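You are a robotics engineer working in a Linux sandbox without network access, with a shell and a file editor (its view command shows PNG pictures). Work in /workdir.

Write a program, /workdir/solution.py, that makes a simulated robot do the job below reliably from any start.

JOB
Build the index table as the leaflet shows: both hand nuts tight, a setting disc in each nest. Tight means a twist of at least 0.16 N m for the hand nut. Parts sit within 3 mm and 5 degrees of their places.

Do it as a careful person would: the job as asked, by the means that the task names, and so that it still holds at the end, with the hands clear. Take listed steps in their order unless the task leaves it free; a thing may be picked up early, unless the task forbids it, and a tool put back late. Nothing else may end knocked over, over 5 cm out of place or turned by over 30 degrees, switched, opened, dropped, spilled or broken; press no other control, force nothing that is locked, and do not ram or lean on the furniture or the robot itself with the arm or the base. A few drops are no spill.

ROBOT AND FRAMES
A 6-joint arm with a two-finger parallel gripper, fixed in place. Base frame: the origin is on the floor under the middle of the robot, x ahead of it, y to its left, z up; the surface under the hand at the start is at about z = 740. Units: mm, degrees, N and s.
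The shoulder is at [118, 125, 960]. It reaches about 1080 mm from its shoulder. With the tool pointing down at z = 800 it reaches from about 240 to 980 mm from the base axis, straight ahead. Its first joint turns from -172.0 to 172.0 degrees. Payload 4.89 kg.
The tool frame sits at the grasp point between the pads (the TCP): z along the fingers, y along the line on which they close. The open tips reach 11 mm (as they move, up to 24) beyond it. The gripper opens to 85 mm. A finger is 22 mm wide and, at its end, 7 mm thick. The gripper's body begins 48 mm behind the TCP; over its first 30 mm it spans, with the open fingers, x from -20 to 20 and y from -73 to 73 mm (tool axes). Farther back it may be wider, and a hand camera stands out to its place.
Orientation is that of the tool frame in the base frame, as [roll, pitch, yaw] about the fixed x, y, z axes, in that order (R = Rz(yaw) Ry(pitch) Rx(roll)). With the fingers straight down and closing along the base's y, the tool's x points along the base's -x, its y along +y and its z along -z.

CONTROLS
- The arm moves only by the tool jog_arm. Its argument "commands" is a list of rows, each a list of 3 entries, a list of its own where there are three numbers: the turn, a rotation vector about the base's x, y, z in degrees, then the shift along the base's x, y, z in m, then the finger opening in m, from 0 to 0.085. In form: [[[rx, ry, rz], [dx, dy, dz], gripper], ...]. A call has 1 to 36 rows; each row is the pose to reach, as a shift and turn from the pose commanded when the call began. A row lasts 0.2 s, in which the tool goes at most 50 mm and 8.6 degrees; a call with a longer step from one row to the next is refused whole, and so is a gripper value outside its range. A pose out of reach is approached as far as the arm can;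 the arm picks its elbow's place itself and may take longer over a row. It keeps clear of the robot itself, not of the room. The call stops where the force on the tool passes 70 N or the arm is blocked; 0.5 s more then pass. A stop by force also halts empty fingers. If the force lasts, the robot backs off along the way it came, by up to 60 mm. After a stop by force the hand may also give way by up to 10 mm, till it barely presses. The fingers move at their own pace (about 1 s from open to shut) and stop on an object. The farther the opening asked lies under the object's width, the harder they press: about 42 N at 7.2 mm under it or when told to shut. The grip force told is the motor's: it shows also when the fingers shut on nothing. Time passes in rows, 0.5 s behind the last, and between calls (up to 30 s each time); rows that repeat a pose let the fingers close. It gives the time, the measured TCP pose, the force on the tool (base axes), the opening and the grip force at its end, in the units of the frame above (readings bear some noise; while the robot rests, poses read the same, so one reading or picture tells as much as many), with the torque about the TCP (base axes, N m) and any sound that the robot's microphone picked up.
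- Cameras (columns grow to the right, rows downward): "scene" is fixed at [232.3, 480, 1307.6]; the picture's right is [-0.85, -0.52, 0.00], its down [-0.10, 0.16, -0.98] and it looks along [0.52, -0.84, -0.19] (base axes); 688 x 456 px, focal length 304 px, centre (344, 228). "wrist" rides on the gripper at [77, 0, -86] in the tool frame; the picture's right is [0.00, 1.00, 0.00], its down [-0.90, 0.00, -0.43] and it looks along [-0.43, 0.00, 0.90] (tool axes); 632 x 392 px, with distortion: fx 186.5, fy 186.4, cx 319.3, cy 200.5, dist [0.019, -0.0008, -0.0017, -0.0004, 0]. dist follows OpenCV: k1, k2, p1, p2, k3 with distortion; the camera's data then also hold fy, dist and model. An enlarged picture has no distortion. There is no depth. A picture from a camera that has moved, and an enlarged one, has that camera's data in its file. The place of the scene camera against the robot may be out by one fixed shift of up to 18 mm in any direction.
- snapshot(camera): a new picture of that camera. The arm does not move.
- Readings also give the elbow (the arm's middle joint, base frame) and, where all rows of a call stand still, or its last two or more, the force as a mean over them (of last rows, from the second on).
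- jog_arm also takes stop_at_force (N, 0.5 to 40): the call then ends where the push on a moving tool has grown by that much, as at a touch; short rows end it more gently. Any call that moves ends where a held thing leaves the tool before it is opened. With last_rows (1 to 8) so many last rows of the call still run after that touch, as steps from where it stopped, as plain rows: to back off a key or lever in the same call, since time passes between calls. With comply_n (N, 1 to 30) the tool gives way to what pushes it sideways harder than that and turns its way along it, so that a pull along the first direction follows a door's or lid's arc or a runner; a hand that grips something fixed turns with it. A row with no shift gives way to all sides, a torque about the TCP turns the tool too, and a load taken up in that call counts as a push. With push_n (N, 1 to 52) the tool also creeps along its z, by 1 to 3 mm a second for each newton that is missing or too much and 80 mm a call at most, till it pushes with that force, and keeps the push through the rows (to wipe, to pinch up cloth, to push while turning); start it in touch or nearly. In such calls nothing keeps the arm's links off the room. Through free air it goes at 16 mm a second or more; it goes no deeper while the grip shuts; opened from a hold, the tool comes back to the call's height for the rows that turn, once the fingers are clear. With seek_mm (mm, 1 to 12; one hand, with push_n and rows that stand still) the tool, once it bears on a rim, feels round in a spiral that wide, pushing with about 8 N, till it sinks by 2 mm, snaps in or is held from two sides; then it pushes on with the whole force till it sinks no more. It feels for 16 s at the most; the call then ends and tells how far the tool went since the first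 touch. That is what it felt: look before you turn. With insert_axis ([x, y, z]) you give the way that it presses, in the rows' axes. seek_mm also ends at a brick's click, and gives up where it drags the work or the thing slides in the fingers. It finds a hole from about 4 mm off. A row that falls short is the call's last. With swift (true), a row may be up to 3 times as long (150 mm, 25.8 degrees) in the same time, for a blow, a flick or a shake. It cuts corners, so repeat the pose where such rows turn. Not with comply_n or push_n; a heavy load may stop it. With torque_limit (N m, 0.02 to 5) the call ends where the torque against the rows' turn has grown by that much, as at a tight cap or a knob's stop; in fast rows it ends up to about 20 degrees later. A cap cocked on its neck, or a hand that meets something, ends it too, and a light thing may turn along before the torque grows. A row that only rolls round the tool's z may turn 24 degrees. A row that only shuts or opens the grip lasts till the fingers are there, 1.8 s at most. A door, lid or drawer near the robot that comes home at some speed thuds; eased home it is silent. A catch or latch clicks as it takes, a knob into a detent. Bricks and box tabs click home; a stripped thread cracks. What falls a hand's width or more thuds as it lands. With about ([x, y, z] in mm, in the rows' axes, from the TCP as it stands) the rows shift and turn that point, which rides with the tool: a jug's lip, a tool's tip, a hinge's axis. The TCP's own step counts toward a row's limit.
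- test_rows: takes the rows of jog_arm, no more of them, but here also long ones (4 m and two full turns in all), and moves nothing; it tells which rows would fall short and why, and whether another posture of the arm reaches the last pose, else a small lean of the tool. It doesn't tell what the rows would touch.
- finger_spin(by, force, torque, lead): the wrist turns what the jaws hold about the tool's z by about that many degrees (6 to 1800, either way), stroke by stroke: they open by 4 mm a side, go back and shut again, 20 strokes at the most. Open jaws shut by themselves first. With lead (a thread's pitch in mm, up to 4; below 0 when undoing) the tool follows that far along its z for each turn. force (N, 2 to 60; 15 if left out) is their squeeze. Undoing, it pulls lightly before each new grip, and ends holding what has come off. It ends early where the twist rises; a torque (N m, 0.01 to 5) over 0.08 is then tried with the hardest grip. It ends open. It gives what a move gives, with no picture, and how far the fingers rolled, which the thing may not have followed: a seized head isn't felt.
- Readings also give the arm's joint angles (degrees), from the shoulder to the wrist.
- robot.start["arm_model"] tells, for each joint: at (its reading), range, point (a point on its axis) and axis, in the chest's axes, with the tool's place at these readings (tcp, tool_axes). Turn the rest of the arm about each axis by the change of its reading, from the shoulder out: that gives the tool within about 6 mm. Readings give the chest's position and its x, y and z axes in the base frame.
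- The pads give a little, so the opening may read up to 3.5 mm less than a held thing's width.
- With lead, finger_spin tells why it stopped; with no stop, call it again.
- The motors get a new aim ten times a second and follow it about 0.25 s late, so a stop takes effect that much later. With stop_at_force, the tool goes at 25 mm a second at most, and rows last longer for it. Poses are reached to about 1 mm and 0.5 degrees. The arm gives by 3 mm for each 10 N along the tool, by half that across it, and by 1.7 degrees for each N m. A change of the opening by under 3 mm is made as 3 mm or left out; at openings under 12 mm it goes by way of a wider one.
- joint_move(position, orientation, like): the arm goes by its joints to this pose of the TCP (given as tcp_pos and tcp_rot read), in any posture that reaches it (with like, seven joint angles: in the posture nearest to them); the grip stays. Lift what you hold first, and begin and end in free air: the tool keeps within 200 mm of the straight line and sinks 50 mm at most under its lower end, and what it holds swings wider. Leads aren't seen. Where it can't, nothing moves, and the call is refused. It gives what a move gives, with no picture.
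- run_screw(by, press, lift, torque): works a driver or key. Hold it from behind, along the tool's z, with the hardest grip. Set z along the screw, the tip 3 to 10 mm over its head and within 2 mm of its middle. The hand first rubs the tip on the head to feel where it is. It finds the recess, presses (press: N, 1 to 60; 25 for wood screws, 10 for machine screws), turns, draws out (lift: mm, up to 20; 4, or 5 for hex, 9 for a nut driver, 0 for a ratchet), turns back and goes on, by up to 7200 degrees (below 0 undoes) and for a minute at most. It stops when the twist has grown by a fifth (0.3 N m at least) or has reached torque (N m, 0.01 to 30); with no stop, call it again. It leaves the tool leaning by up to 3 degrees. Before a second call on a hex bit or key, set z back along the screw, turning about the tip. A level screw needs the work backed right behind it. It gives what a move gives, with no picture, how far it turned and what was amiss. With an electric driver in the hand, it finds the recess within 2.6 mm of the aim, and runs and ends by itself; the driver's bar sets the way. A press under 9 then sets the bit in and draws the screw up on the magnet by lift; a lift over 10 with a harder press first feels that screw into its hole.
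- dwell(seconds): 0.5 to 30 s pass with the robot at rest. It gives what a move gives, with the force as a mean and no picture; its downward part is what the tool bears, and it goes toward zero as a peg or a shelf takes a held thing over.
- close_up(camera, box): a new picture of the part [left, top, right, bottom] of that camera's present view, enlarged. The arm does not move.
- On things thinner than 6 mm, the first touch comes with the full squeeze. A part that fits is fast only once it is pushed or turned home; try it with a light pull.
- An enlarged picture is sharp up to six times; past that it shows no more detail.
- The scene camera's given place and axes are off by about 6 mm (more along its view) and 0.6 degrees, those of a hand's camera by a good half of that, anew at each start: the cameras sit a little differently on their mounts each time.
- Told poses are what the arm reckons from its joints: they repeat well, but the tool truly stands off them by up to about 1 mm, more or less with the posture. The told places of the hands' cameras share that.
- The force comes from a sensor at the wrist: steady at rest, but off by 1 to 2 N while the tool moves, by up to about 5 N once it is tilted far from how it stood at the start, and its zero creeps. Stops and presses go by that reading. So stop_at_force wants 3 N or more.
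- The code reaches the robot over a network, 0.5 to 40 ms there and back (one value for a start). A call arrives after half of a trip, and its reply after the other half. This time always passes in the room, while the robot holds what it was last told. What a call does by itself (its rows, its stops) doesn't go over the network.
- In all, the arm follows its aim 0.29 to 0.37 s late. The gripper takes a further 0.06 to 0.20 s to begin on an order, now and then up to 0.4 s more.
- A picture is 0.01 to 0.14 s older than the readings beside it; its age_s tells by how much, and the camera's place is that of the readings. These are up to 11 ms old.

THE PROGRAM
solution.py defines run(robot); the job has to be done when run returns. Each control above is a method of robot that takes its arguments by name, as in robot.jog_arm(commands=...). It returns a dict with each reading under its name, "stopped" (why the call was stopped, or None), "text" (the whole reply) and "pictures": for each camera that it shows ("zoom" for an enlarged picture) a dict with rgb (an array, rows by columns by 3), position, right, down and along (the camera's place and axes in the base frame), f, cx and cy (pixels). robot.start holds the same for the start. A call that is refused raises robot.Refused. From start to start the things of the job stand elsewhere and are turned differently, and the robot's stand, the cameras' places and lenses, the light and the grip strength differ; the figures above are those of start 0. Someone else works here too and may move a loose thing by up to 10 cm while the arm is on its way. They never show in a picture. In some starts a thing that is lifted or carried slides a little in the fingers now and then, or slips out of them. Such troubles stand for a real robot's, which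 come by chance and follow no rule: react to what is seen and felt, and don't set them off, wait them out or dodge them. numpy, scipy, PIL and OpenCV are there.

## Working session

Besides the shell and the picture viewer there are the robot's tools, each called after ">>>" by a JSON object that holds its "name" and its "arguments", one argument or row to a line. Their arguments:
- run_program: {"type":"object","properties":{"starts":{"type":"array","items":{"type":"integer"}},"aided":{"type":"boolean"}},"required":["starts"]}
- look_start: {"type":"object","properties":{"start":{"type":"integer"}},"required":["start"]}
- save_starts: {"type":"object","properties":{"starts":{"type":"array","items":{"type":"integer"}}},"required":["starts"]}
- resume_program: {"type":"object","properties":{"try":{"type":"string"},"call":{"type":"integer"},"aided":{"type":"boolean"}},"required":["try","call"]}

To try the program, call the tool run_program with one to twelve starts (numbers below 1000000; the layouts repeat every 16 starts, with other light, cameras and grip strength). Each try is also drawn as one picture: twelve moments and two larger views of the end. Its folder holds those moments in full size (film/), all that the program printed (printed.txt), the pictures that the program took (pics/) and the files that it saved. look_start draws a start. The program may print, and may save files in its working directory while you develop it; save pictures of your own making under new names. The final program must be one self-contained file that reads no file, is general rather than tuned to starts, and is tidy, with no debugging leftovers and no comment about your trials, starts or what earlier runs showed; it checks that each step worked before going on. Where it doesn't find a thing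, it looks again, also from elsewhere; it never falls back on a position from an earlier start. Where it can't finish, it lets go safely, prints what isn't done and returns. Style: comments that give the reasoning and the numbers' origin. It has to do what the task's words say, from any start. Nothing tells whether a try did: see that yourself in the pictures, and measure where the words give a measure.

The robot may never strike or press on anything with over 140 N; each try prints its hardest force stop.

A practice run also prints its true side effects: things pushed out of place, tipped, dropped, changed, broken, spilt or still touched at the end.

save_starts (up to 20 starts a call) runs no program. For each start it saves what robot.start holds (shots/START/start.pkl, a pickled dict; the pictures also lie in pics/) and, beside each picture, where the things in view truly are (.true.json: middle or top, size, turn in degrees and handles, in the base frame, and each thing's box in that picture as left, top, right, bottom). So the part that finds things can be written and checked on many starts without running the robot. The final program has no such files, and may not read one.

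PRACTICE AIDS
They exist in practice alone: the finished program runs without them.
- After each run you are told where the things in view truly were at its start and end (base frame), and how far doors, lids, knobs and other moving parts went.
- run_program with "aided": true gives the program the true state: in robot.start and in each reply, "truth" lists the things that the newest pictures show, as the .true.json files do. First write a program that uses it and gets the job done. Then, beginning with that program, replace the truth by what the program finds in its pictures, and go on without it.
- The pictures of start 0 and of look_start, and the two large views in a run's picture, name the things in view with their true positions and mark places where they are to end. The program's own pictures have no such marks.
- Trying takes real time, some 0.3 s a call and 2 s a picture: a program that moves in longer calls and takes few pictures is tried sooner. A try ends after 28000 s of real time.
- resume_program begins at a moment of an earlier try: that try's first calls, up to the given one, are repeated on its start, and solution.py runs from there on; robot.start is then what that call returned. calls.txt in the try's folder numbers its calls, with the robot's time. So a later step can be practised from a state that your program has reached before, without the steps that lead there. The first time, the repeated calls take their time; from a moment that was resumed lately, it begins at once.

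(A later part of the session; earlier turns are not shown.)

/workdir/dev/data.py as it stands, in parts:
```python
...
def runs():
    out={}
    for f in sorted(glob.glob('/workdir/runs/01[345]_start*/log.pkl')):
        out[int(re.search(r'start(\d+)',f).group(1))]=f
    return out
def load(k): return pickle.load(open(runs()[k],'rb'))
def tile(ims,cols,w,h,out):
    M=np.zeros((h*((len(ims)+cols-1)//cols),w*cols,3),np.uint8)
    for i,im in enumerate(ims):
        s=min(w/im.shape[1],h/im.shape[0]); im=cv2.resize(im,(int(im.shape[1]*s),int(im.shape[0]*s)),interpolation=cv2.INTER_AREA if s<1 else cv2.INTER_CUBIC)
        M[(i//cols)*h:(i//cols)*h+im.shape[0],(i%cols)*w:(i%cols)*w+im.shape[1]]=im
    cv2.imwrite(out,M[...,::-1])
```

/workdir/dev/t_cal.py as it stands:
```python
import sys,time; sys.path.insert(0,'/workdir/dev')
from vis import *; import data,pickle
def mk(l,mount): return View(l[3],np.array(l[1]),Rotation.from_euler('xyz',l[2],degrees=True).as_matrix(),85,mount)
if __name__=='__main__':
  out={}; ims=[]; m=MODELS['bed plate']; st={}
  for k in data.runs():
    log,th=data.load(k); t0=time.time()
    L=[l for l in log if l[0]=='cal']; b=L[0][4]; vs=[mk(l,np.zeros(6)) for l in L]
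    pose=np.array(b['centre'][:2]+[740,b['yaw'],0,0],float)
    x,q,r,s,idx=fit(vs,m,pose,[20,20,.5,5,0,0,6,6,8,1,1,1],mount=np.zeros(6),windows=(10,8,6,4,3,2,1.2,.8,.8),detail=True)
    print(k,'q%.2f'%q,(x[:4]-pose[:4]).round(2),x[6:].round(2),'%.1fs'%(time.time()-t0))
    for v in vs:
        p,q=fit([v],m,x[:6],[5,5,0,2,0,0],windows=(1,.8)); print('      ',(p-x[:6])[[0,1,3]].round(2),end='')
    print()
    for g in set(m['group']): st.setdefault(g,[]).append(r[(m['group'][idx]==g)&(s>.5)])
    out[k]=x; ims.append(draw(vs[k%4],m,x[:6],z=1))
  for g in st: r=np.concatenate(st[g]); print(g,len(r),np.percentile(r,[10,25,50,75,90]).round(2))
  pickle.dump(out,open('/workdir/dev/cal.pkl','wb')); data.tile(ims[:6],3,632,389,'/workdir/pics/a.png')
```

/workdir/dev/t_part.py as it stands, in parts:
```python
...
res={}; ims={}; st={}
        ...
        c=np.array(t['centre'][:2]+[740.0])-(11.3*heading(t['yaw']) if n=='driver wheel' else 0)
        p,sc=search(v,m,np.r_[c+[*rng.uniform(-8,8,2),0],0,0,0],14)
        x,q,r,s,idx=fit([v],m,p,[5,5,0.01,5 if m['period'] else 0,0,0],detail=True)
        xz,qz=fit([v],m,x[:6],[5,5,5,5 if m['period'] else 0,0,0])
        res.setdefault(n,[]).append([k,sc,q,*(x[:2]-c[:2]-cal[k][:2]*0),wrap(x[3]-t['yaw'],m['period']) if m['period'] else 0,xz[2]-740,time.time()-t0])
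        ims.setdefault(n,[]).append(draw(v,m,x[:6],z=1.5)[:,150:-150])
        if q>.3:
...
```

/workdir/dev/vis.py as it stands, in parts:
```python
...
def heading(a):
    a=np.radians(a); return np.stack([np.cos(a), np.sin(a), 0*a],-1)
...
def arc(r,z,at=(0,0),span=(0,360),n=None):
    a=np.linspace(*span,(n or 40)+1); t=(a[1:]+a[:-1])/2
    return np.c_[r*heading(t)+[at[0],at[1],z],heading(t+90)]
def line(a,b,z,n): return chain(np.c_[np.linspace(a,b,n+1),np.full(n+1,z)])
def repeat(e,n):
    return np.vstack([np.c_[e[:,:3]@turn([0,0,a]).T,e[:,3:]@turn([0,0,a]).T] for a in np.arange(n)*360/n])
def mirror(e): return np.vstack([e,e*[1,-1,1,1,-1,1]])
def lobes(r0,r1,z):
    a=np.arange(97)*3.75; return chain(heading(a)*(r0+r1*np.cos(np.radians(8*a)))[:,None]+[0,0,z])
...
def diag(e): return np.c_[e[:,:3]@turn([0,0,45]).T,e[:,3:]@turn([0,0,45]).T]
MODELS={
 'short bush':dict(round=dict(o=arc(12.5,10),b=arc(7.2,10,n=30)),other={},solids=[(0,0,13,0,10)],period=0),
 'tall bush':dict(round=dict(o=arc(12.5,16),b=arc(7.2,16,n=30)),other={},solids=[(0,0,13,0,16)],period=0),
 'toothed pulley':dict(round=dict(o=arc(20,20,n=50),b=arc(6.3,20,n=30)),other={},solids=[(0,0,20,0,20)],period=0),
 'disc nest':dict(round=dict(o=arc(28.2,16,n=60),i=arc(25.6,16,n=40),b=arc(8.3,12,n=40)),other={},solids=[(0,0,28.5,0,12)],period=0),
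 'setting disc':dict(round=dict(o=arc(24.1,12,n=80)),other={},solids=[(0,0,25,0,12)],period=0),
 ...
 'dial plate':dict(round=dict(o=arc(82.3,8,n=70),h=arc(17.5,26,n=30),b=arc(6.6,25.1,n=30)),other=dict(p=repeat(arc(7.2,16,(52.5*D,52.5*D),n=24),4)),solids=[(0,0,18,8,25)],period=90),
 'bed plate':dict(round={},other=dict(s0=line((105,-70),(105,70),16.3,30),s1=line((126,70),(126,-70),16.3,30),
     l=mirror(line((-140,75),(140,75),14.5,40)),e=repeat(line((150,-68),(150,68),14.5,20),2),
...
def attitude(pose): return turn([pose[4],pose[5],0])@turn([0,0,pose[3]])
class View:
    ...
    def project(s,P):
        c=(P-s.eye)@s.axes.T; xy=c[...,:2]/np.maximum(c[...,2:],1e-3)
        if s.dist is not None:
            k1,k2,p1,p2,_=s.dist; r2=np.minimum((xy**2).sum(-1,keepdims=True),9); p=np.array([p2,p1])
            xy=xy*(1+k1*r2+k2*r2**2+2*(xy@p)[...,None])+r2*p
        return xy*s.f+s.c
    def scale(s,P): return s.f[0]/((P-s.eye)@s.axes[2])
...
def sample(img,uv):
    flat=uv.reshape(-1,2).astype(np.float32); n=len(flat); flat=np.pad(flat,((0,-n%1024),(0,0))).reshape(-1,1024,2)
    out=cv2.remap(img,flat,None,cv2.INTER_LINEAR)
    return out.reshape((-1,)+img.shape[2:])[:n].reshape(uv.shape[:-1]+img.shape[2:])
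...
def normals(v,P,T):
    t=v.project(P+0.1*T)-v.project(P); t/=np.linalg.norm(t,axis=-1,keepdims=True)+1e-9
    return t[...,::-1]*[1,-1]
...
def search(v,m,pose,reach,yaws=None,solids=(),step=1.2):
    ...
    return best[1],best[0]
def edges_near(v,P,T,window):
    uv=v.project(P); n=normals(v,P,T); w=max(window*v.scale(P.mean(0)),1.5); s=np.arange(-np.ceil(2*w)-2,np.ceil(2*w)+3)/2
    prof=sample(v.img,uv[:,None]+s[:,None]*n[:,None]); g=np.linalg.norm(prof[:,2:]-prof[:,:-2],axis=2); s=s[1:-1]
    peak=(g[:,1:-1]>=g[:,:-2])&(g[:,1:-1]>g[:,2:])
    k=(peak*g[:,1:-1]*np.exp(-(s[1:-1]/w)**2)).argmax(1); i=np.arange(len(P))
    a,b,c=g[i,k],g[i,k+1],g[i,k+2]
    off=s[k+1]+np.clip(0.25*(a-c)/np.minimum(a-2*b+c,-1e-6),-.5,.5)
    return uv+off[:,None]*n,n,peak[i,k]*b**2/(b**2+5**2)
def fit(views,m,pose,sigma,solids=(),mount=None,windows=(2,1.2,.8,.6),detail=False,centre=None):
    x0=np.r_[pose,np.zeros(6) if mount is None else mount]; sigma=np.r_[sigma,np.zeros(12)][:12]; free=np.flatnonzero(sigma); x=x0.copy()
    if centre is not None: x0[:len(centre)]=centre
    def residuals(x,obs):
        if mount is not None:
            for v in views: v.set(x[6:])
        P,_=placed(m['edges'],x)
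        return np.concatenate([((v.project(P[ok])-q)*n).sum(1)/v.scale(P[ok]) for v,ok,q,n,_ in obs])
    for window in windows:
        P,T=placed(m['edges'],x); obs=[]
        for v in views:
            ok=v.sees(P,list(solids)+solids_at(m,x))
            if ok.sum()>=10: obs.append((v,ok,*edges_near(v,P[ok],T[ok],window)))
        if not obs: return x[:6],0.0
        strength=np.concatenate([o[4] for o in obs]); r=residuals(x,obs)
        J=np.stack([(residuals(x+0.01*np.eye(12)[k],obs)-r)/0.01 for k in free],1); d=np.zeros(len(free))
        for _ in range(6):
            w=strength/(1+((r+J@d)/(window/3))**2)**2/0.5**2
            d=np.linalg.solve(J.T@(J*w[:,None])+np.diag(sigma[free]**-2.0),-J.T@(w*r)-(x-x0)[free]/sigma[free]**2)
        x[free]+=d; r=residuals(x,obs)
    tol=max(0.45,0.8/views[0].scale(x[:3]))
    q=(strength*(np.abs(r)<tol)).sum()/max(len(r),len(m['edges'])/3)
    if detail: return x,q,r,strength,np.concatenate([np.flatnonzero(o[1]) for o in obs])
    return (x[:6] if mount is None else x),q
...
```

View /workdir/pics/a.png

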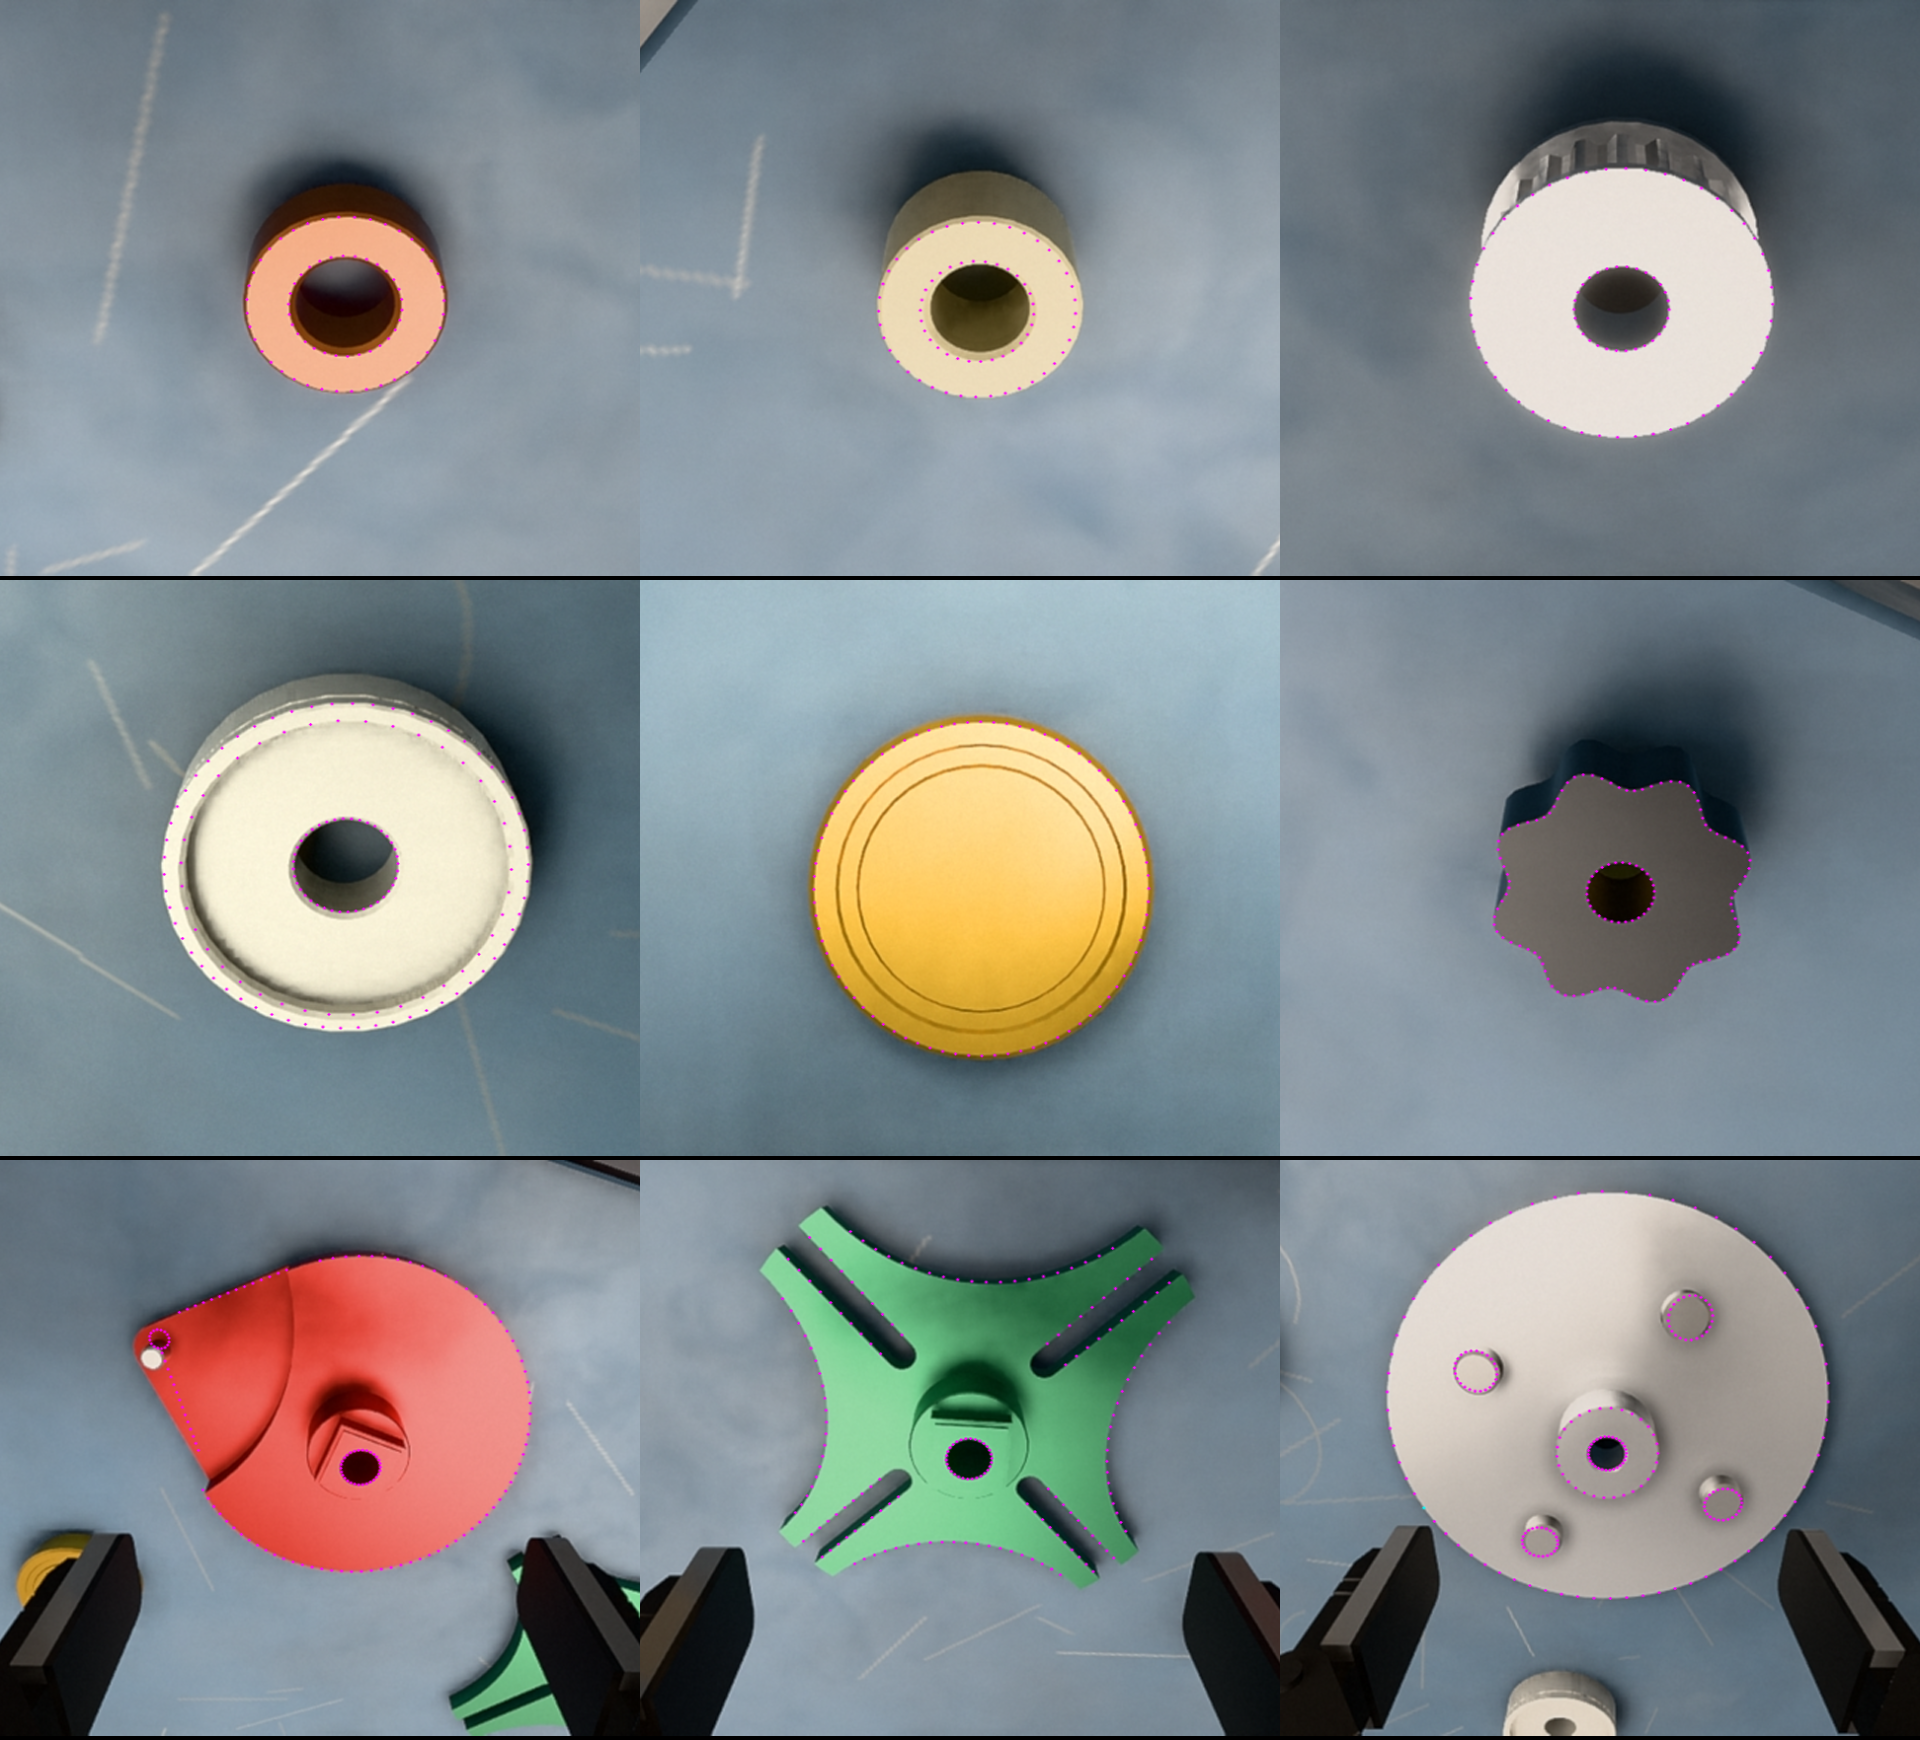

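```bash
cd /workdir; cat > dev/t_rz.py <<'E'
import sys,time; sys.path.insert(0,'/workdir/dev')
from vis import *; import vis, data,pickle
from t_cal import mk
from scipy.ndimage import maximum_filter
cal=pickle.load(open('/workdir/dev/cal.pkl','rb'))
def mod(g,sol,period=0,other={}):
    m=dict(round=g,other=other,solids=sol,period=period); g={**g,**other}; m['edges']=np.vstack(list(g.values())); m['group']=np.concatenate([[k]*len(v) for k,v in g.items()]); m['nround']=sum(len(v) for v in m['round'].values()); return m
MODELS['tall bush']=mod(dict(o=arc(13,15.4),b=arc(6.3,15.1)),[(0,0,12,0,14)])
MODELS['disc nest']=mod(dict(o=arc(28.5,16)),[])
def resp(v,P,T):
    uv=v.project(P); n=normals(v,P,T)
    g=np.linalg.norm(sample(v.img,uv+.6*n)-sample(v.img,uv-.6*n),axis=-1); return (g/(g+8))
V={}
for k in data.runs():
    log,th=data.load(k)
    for l in log:
        if l[0]!='part': continue
        t=l[4]; n=t['name']; m=MODELS[n]; v=mk(l,cal[k][6:])
        c=np.array(t['centre'][:2]+[740.0])-(11.3*heading(t['yaw']) if n=='driver wheel' else 0)
        x,q=fit([v],m,np.r_[c,t['yaw'],0,0],[5,5,0.01,5 if m['period'] else 0,0,0])
        if q>.5 and len(V.get(n,[]))<12 and abs(v.tool[2,0])<.05: V.setdefault(n,[]).append((v,x))
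D=np.sqrt(.5)
for n,at,R,Z in [('short bush',[(0,0)],(5,14),(7,12)),('tall bush',[(0,0)],(5,14),(13,18)),('toothed pulley',[(0,0)],(5,21),(16,22)),('disc nest',[(0,0)],(7,30),(9,18)),('setting disc',[(0,0)],(16,26),(9,14)),('hand nut',[(0,0)],(3,6),(18,23)),
   ('dial plate',[(0,0)],(5,20),(22,28)),('dial plate',[(0,0)],(80,85),(5,10)),('dial plate',[(52.5*D*a,52.5*D*b) for a in(1,-1) for b in(1,-1)],(5,10),(12,20)),('star wheel',[(0,0)],(5,19),(22,33)),('driver wheel',[(0,0)],(5,19),(30,41)),('driver wheel',[(0,0)],(59,63),(12,18)),('driver wheel',[(74.25,0)],(2,5),(10,22))]:
    rs=np.arange(*R,.05); zs=np.arange(*Z,.2); S=np.zeros((len(zs),len(rs)))
    a=np.arange(60)*6.0
    for v,x in V[n]:
      for c in at:
        P=(rs[None,:,None,None]*heading(a)[None,None]+np.array([0,0,1])*zs[:,None,None,None]+[*c,0])@attitude(x).T+x[:3]
        S+=resp(v,P,np.broadcast_to(heading(a+90)@attitude(x).T,P.shape)).mean(-1)
    S/=len(V[n])*len(at); pk=np.argwhere((S==maximum_filter(S,(7,9)))&(S>.2))
    print(n,len(V[n]),sorted([(round(float(rs[j]),2),round(float(zs[i]),1),round(float(S[i,j]),2)) for i,j in pk],key=lambda t:-t[2])[:7])
ims=[]
for n,z,h in [('driver wheel',5,85),('driver wheel',15,85),('star wheel',8,85),('dial plate',16,85)]:
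    g=np.arange(-h,h,.2); X,Y=np.meshgrid(g,-g); acc=0
    for v,x in V[n]:
        im=sample(v.img,v.project(np.stack([X,Y,X*0+z],-1)@attitude(x).T+x[:3])); e=np.sqrt((cv2.Sobel(im,-1,1,0)**2+cv2.Sobel(im,-1,0,1)**2).sum(2))/8; acc=acc+e/(e+4)
    im=np.dstack([np.uint8(255*acc/len(V[n]))]*3).copy()
    for t in np.arange(-80,81,20):
        for s in np.arange(-80,81,20): cv2.drawMarker(im,(int((t+h)*5),int((s+h)*5)),(255,0,0),cv2.MARKER_CROSS,7)
    ims.append(im)
data.tile(ims,2,850,850,'/workdir/pics/a.png')
E
python3 dev/t_rz.py
```

```text
short bush 10 [(7.15, 10.0, 0.88), (12.55, 10.0, 0.83), (6.55, 8.6, 0.82)]
tall bush 10 [(6.3, 15.2, 0.9), (13.05, 15.4, 0.81), (6.8, 16.6, 0.72)]
toothed pulley 10 [(6.3, 20.0, 0.91), (20.05, 20.0, 0.85)]
disc nest 12 [(8.3, 11.6, 0.88), (28.6, 16.0, 0.83), (7.35, 9.0, 0.58), (25.45, 15.2, 0.57), (26.65, 9.0, 0.54), (27.5, 11.8, 0.53), (28.4, 10.6, 0.52)]
setting disc 12 [(24.05, 12.0, 0.84), (20.45, 11.6, 0.8), (21.05, 11.8, 0.79), (24.95, 10.6, 0.76), (17.45, 11.8, 0.67), (18.05, 11.8, 0.66), (18.9, 13.8, 0.49)]
hand nut 11 [(4.25, 21.0, 0.91)]
dial plate 9 [(6.45, 25.4, 0.9), (17.45, 25.4, 0.53), (18.2, 25.8, 0.47)]
dial plate 9 [(82.15, 8.2, 0.85)]
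dial plate 9 [(7.65, 15.6, 0.6), (6.8, 14.2, 0.57), (7.5, 13.0, 0.56)]
star wheel 9 [(6.1, 31.2, 0.94), (17.1, 24.4, 0.68), (16.35, 23.4, 0.67), (10.4, 22.0, 0.59), (9.45, 23.6, 0.56), (8.2, 25.6, 0.51), (7.95, 26.2, 0.51)]
driver wheel 10 [(6.05, 39.2, 0.93), (17.1, 31.6, 0.62), (16.3, 30.2, 0.6), (9.35, 31.0, 0.56), (10.25, 30.0, 0.54), (10.9, 30.0, 0.54), (7.8, 34.2, 0.53)]
driver wheel 10 [(61.05, 15.2, 0.64)]
driver wheel 10 [(3.45, 15.2, 0.82), (2.0, 10.0, 0.65), (2.0, 21.8, 0.32)]
```

View /workdir/pics/a.png

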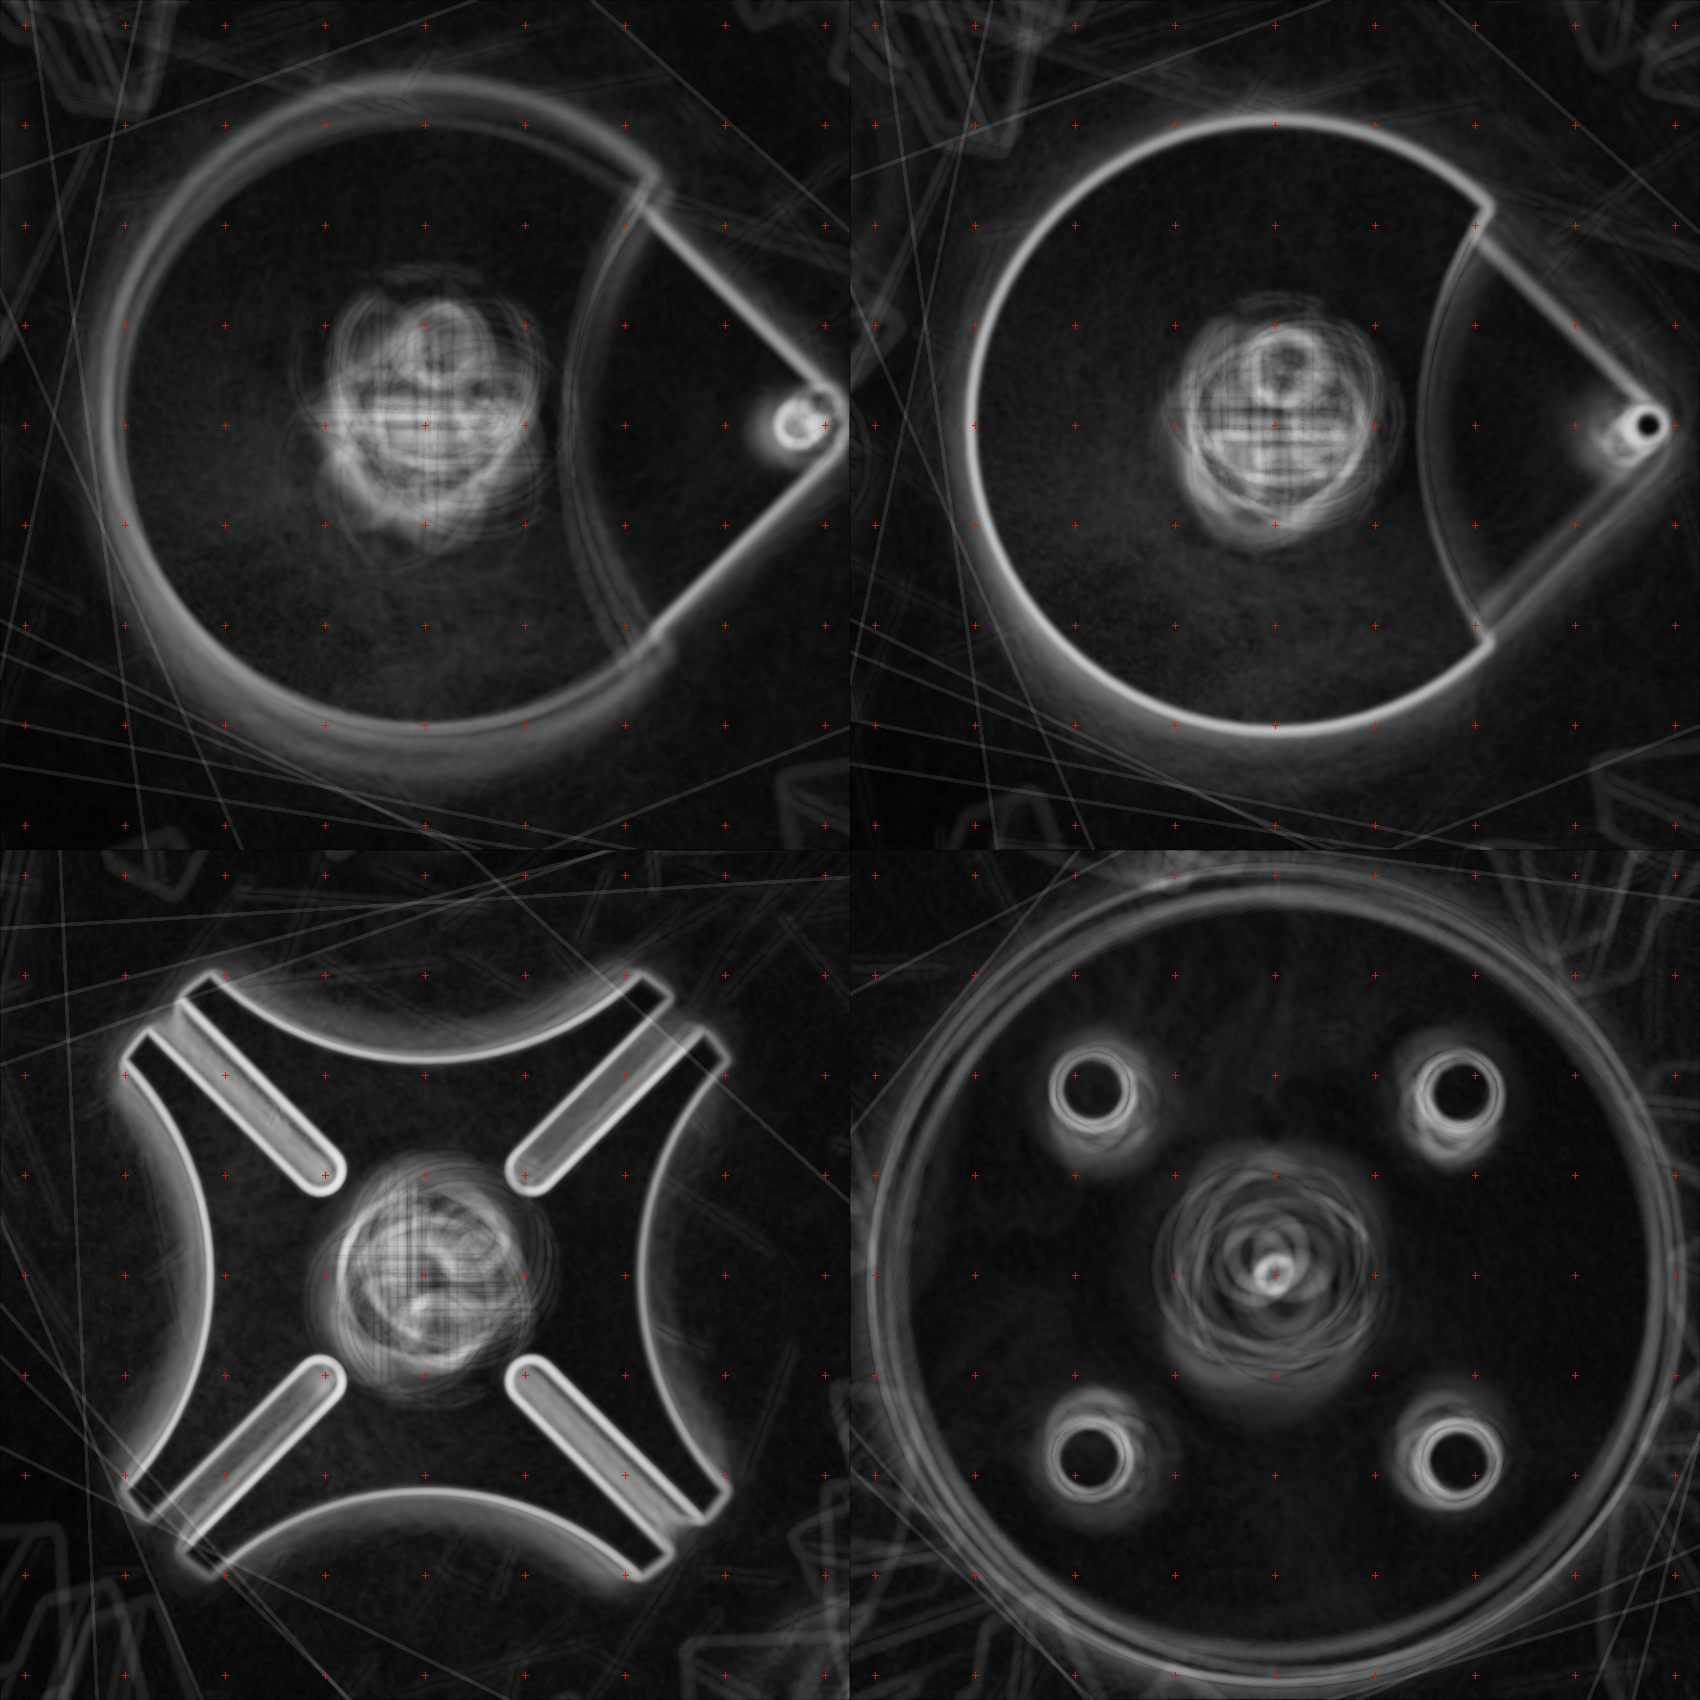

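```bash
cd /workdir; python3 - <<'E'
s=open('dev/vis.py').read()
a=s.index("MODELS={"); b=s.index(" 'bed plate':dict(")
s=s[:a]+'''def rings(*rz,n=40,at=(0,0)): return np.vstack([arc(r,z,at,n=n) for r,z in rz])
def bush(h): return dict(round=dict(o=rings((12.5,h),(13,h-.5)),b=rings((7.15,h),(6.3,h-.85),n=30)),other={},solids=[(0,0,13,0,h-1)],period=0)
MODELS={
 'short bush':bush(10),'tall bush':bush(16),
 'toothed pulley':dict(round=dict(o=arc(20.05,20,n=50),b=arc(6.3,20,n=30)),other={},solids=[(0,0,20,0,20)],period=0),
 'disc nest':dict(round=dict(o=arc(28.6,16,n=80),i=rings((25.4,15.2),(26.2,16),n=30),b=rings((8.3,11.4),(9,12),n=30)),other={},solids=[(0,0,28.5,0,11)],period=0),
 'setting disc':dict(round=dict(o=rings((24.05,12),(25,11),n=60),g=rings((20.45,12),(21.05,12),(17.45,12),(18.05,12),n=20)),other={},solids=[(0,0,25,0,11)],period=0),
 'hand nut':dict(round=dict(b=arc(4.25,21,n=30)),other=dict(o=lobes(15.67,1.45,21)),solids=[(0,0,17,0,21)],period=45),
 'driver wheel':dict(round=dict(b=arc(6.1,39,n=30)),other=dict(o=arc(61.05,15,span=(48,312),n=70),n=mirror(line((48,39.3),(77,10.3),5,14)),p=arc(3.45,15,(74.25,0),n=16)),solids=[(0,0,17,0,32),(0,0,13,32,39),(-10,0,51,0,15)],period=360),
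 'star wheel':dict(round=dict(b=arc(6.1,31,n=30)),other=dict(a=repeat(arc(61.8,8,(105,0),(143,217),20),4),s=repeat(diag(mirror(line((32,4.3),(72,4.3),8,10))),4)),solids=[(0,0,17,0,24),(0,0,13,24,31)],period=90),
 'dial plate':dict(round=dict(o=arc(82.1,8,n=70),h=rings((17.3,26),(18,25.3),n=20),b=rings((6.4,25.3),(7.1,26),n=20)),other=dict(p=repeat(rings((6.8,16),(8,14.8),at=(52*D,52*D),n=16),4)),solids=[(0,0,18,8,25)],period=90),
'''+s[b:]
s=s.replace("def edges_near(",'''def locate(v,m,pose,reach,yaws=None,solids=(),zs=0):
    px=1/v.scale(np.array(pose[:3])); spin=5 if m['period'] else 0
    pose,_=search(v,m,pose,reach,yaws,solids,step=max(1.2,px))
    if spin: pose,_=fit([v],m,pose,[5,5,0,spin,0,0],solids,windows=(2,1.2))
    pose,_=search(v,m,pose,1.5,[0],solids,step=max(.25,px/2))
    return fit([v],m,pose,[5,5,zs,spin,0,0],solids,windows=(.5,.35,.35))
def edges_near(''')
s=s.replace("tol=max(0.45,0.8/views[0].scale(x[:3]))","tol=max(0.3,0.8/views[0].scale(x[:3]))")
open('dev/vis.py','w').write(s)
s=open('dev/t_part.py').read()
s=s.replace("p,sc=search(v,m,np.r_[c+[*rng.uniform(-8,8,2),0],0,0,0],14)","p,sc=locate(v,m,np.r_[c+[*rng.uniform(-8,8,2),0],0,0,0],14)").replace("0,0],detail=True)","0,0],detail=True,windows=(.35,))").replace("xz,qz=fit([v],m,x[:6],[5,5,5,5 if m['period'] else 0,0,0])","xz,qz=fit([v],m,x[:6],[5,5,5,5 if m['period'] else 0,0,0],windows=(.35,.35,.35))")
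s=s.replace("        ims.setdefault","        if k==8 and n=='disc nest' and q<.3: res[n].pop()\n        ims.setdefault")
open('dev/t_part.py','w').write(s)
E
python3 dev/t_part.py
cat > dev/t_mask.py <<'E'
import sys,time; sys.path.insert(0,'/workdir/dev')
from vis import *; import data,pickle
from t_cal import mk
ims=[]
for k in list(data.runs())[:10]:
    log,th=data.load(k)
    L=[l for l in log if l[0]=='survey'][1:3]+[l for l in log if l[0]=='wide'][1:2]
    for l in L[:1]+L[2:]:
        im=cv2.GaussianBlur(l[3]['rgb'].astype(np.float32),(0,0),1); c=(im[...,2]-im[...,0])/(im.sum(2)+20)
        ims+=[l[3]['rgb'],cv2.applyColorMap(np.uint8(np.clip((c+.05)/.25,0,1)*255),cv2.COLORMAP_TURBO)[...,::-1]]
data.tile(ims,4,400,246,'/workdir/pics/b.png')
E
python3 dev/t_mask.py
```

```text
disc nest 39 med [0.73 0.73 0.21 0.34 0.   0.22 0.06] 
     min [ 0.6   0.6  -1.27 -1.04  0.   -0.21  0.04] 
     max [0.81 0.81 1.5  1.18 0.   0.92 0.08]
dial plate 10 med [ 0.7   0.7   0.01  0.44 -0.13  0.26  0.15] 
     min [ 0.45  0.46 -0.76 -0.64 -0.33 -0.26  0.14] 
     max [0.73 0.73 0.61 1.45 0.18 0.71 0.17]
tall bush 10 med [ 0.77  0.77  0.36 -0.2   0.    0.5   0.08] 
     min [ 0.74  0.74 -0.28 -0.9   0.    0.19  0.06] 
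     max [0.85 0.85 1.2  0.63 0.   0.88 0.09]
short bush 10 med [0.94 0.94 0.61 0.04 0.   0.36 0.07] 
     min [ 0.89  0.87 -0.9  -0.89  0.   -0.13  0.06] 
     max [0.97 0.97 1.26 1.15 0.   0.74 0.09]
star wheel 10 med [ 0.95  0.95  0.28  0.03 -0.07  0.    0.13] 
     min [ 0.92  0.92 -1.04 -0.66 -0.51 -0.61  0.11] 
     max [0.96 0.96 0.97 0.6  0.49 0.46 0.15]
toothed pulley 10 med [ 0.99  0.99  0.76 -0.27  0.    0.3   0.08] 
     min [ 0.98  0.98 -0.62 -0.84  0.   -0.13  0.06] 
     max [0.99 0.99 1.29 1.54 0.   0.69 0.09]
setting disc 40 med [ 0.91  0.91  0.25  0.09  0.   -0.01  0.06] 
     min [ 0.78  0.78 -1.61 -0.76  0.   -0.89  0.05] 
     max [0.98 0.98 1.21 1.36 0.   0.52 0.09]
driver wheel 10 med [0.91 0.91 0.39 0.09 0.07 0.26 0.37] 
     min [ 0.82  0.82 -1.3  -0.64 -0.62 -0.24  0.34] 
     max [0.94 0.94 0.77 1.   0.42 0.52 0.38]
hand nut 11 med [ 0.93  0.93  0.08 -0.23  0.01  0.3   0.08] 
     min [ 0.82  0.82 -0.85 -0.71 -0.4   0.01  0.07] 
     max [0.96 0.96 1.53 0.59 0.39 0.71 0.12]
dial plate b 355 [-0.59 -0.37 -0.16  0.13  0.41]
dial plate h 309 [-0.56 -0.29 -0.02  0.36  0.53]
dial plate o 659 [-0.09  0.    0.1   0.24  0.44]
dial plate p 1003 [-0.35 -0.16  0.01  0.23  0.49]
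disc nest b 1749 [-0.12 -0.04  0.02  0.11  0.23]
disc nest i 1468 [-0.22 -0.1   0.01  0.06  0.11]
disc nest o 3060 [-0.07 -0.02  0.03  0.11  0.21]
driver wheel b 300 [-0.26 -0.15 -0.01  0.07  0.14]
driver wheel n 280 [-0.31 -0.16 -0.01  0.14  0.27]
driver wheel o 700 [-0.06  0.    0.08  0.18  0.29]
driver wheel p 154 [-0.42 -0.25  0.02  0.27  0.58]
hand nut b 330 [-0.04 -0.01  0.01  0.04  0.06]
hand nut o 1018 [-0.06 -0.02  0.03  0.08  0.13]
setting disc g 2980 [-0.11 -0.06 -0.01  0.03  0.06]
setting disc o 4757 [-0.13 -0.06 -0.01  0.05  0.12]
short bush b 587 [-0.06 -0.03  0.    0.04  0.08]
short bush o 777 [-0.16 -0.01  0.02  0.07  0.11]
star wheel a 800 [-0.15 -0.05  0.    0.08  0.16]
star wheel b 300 [-0.13 -0.07  0.    0.06  0.17]
star wheel s 793 [-0.17 -0.08  0.    0.08  0.16]
tall bush b 480 [-0.05 -0.02  0.    0.02  0.05]
tall bush o 715 [0.   0.03 0.07 0.17 0.29]
toothed pulley b 300 [-0.07 -0.05 -0.02 -0.    0.01]
toothed pulley o 500 [-0.03  0.01  0.04  0.08  0.12]
```

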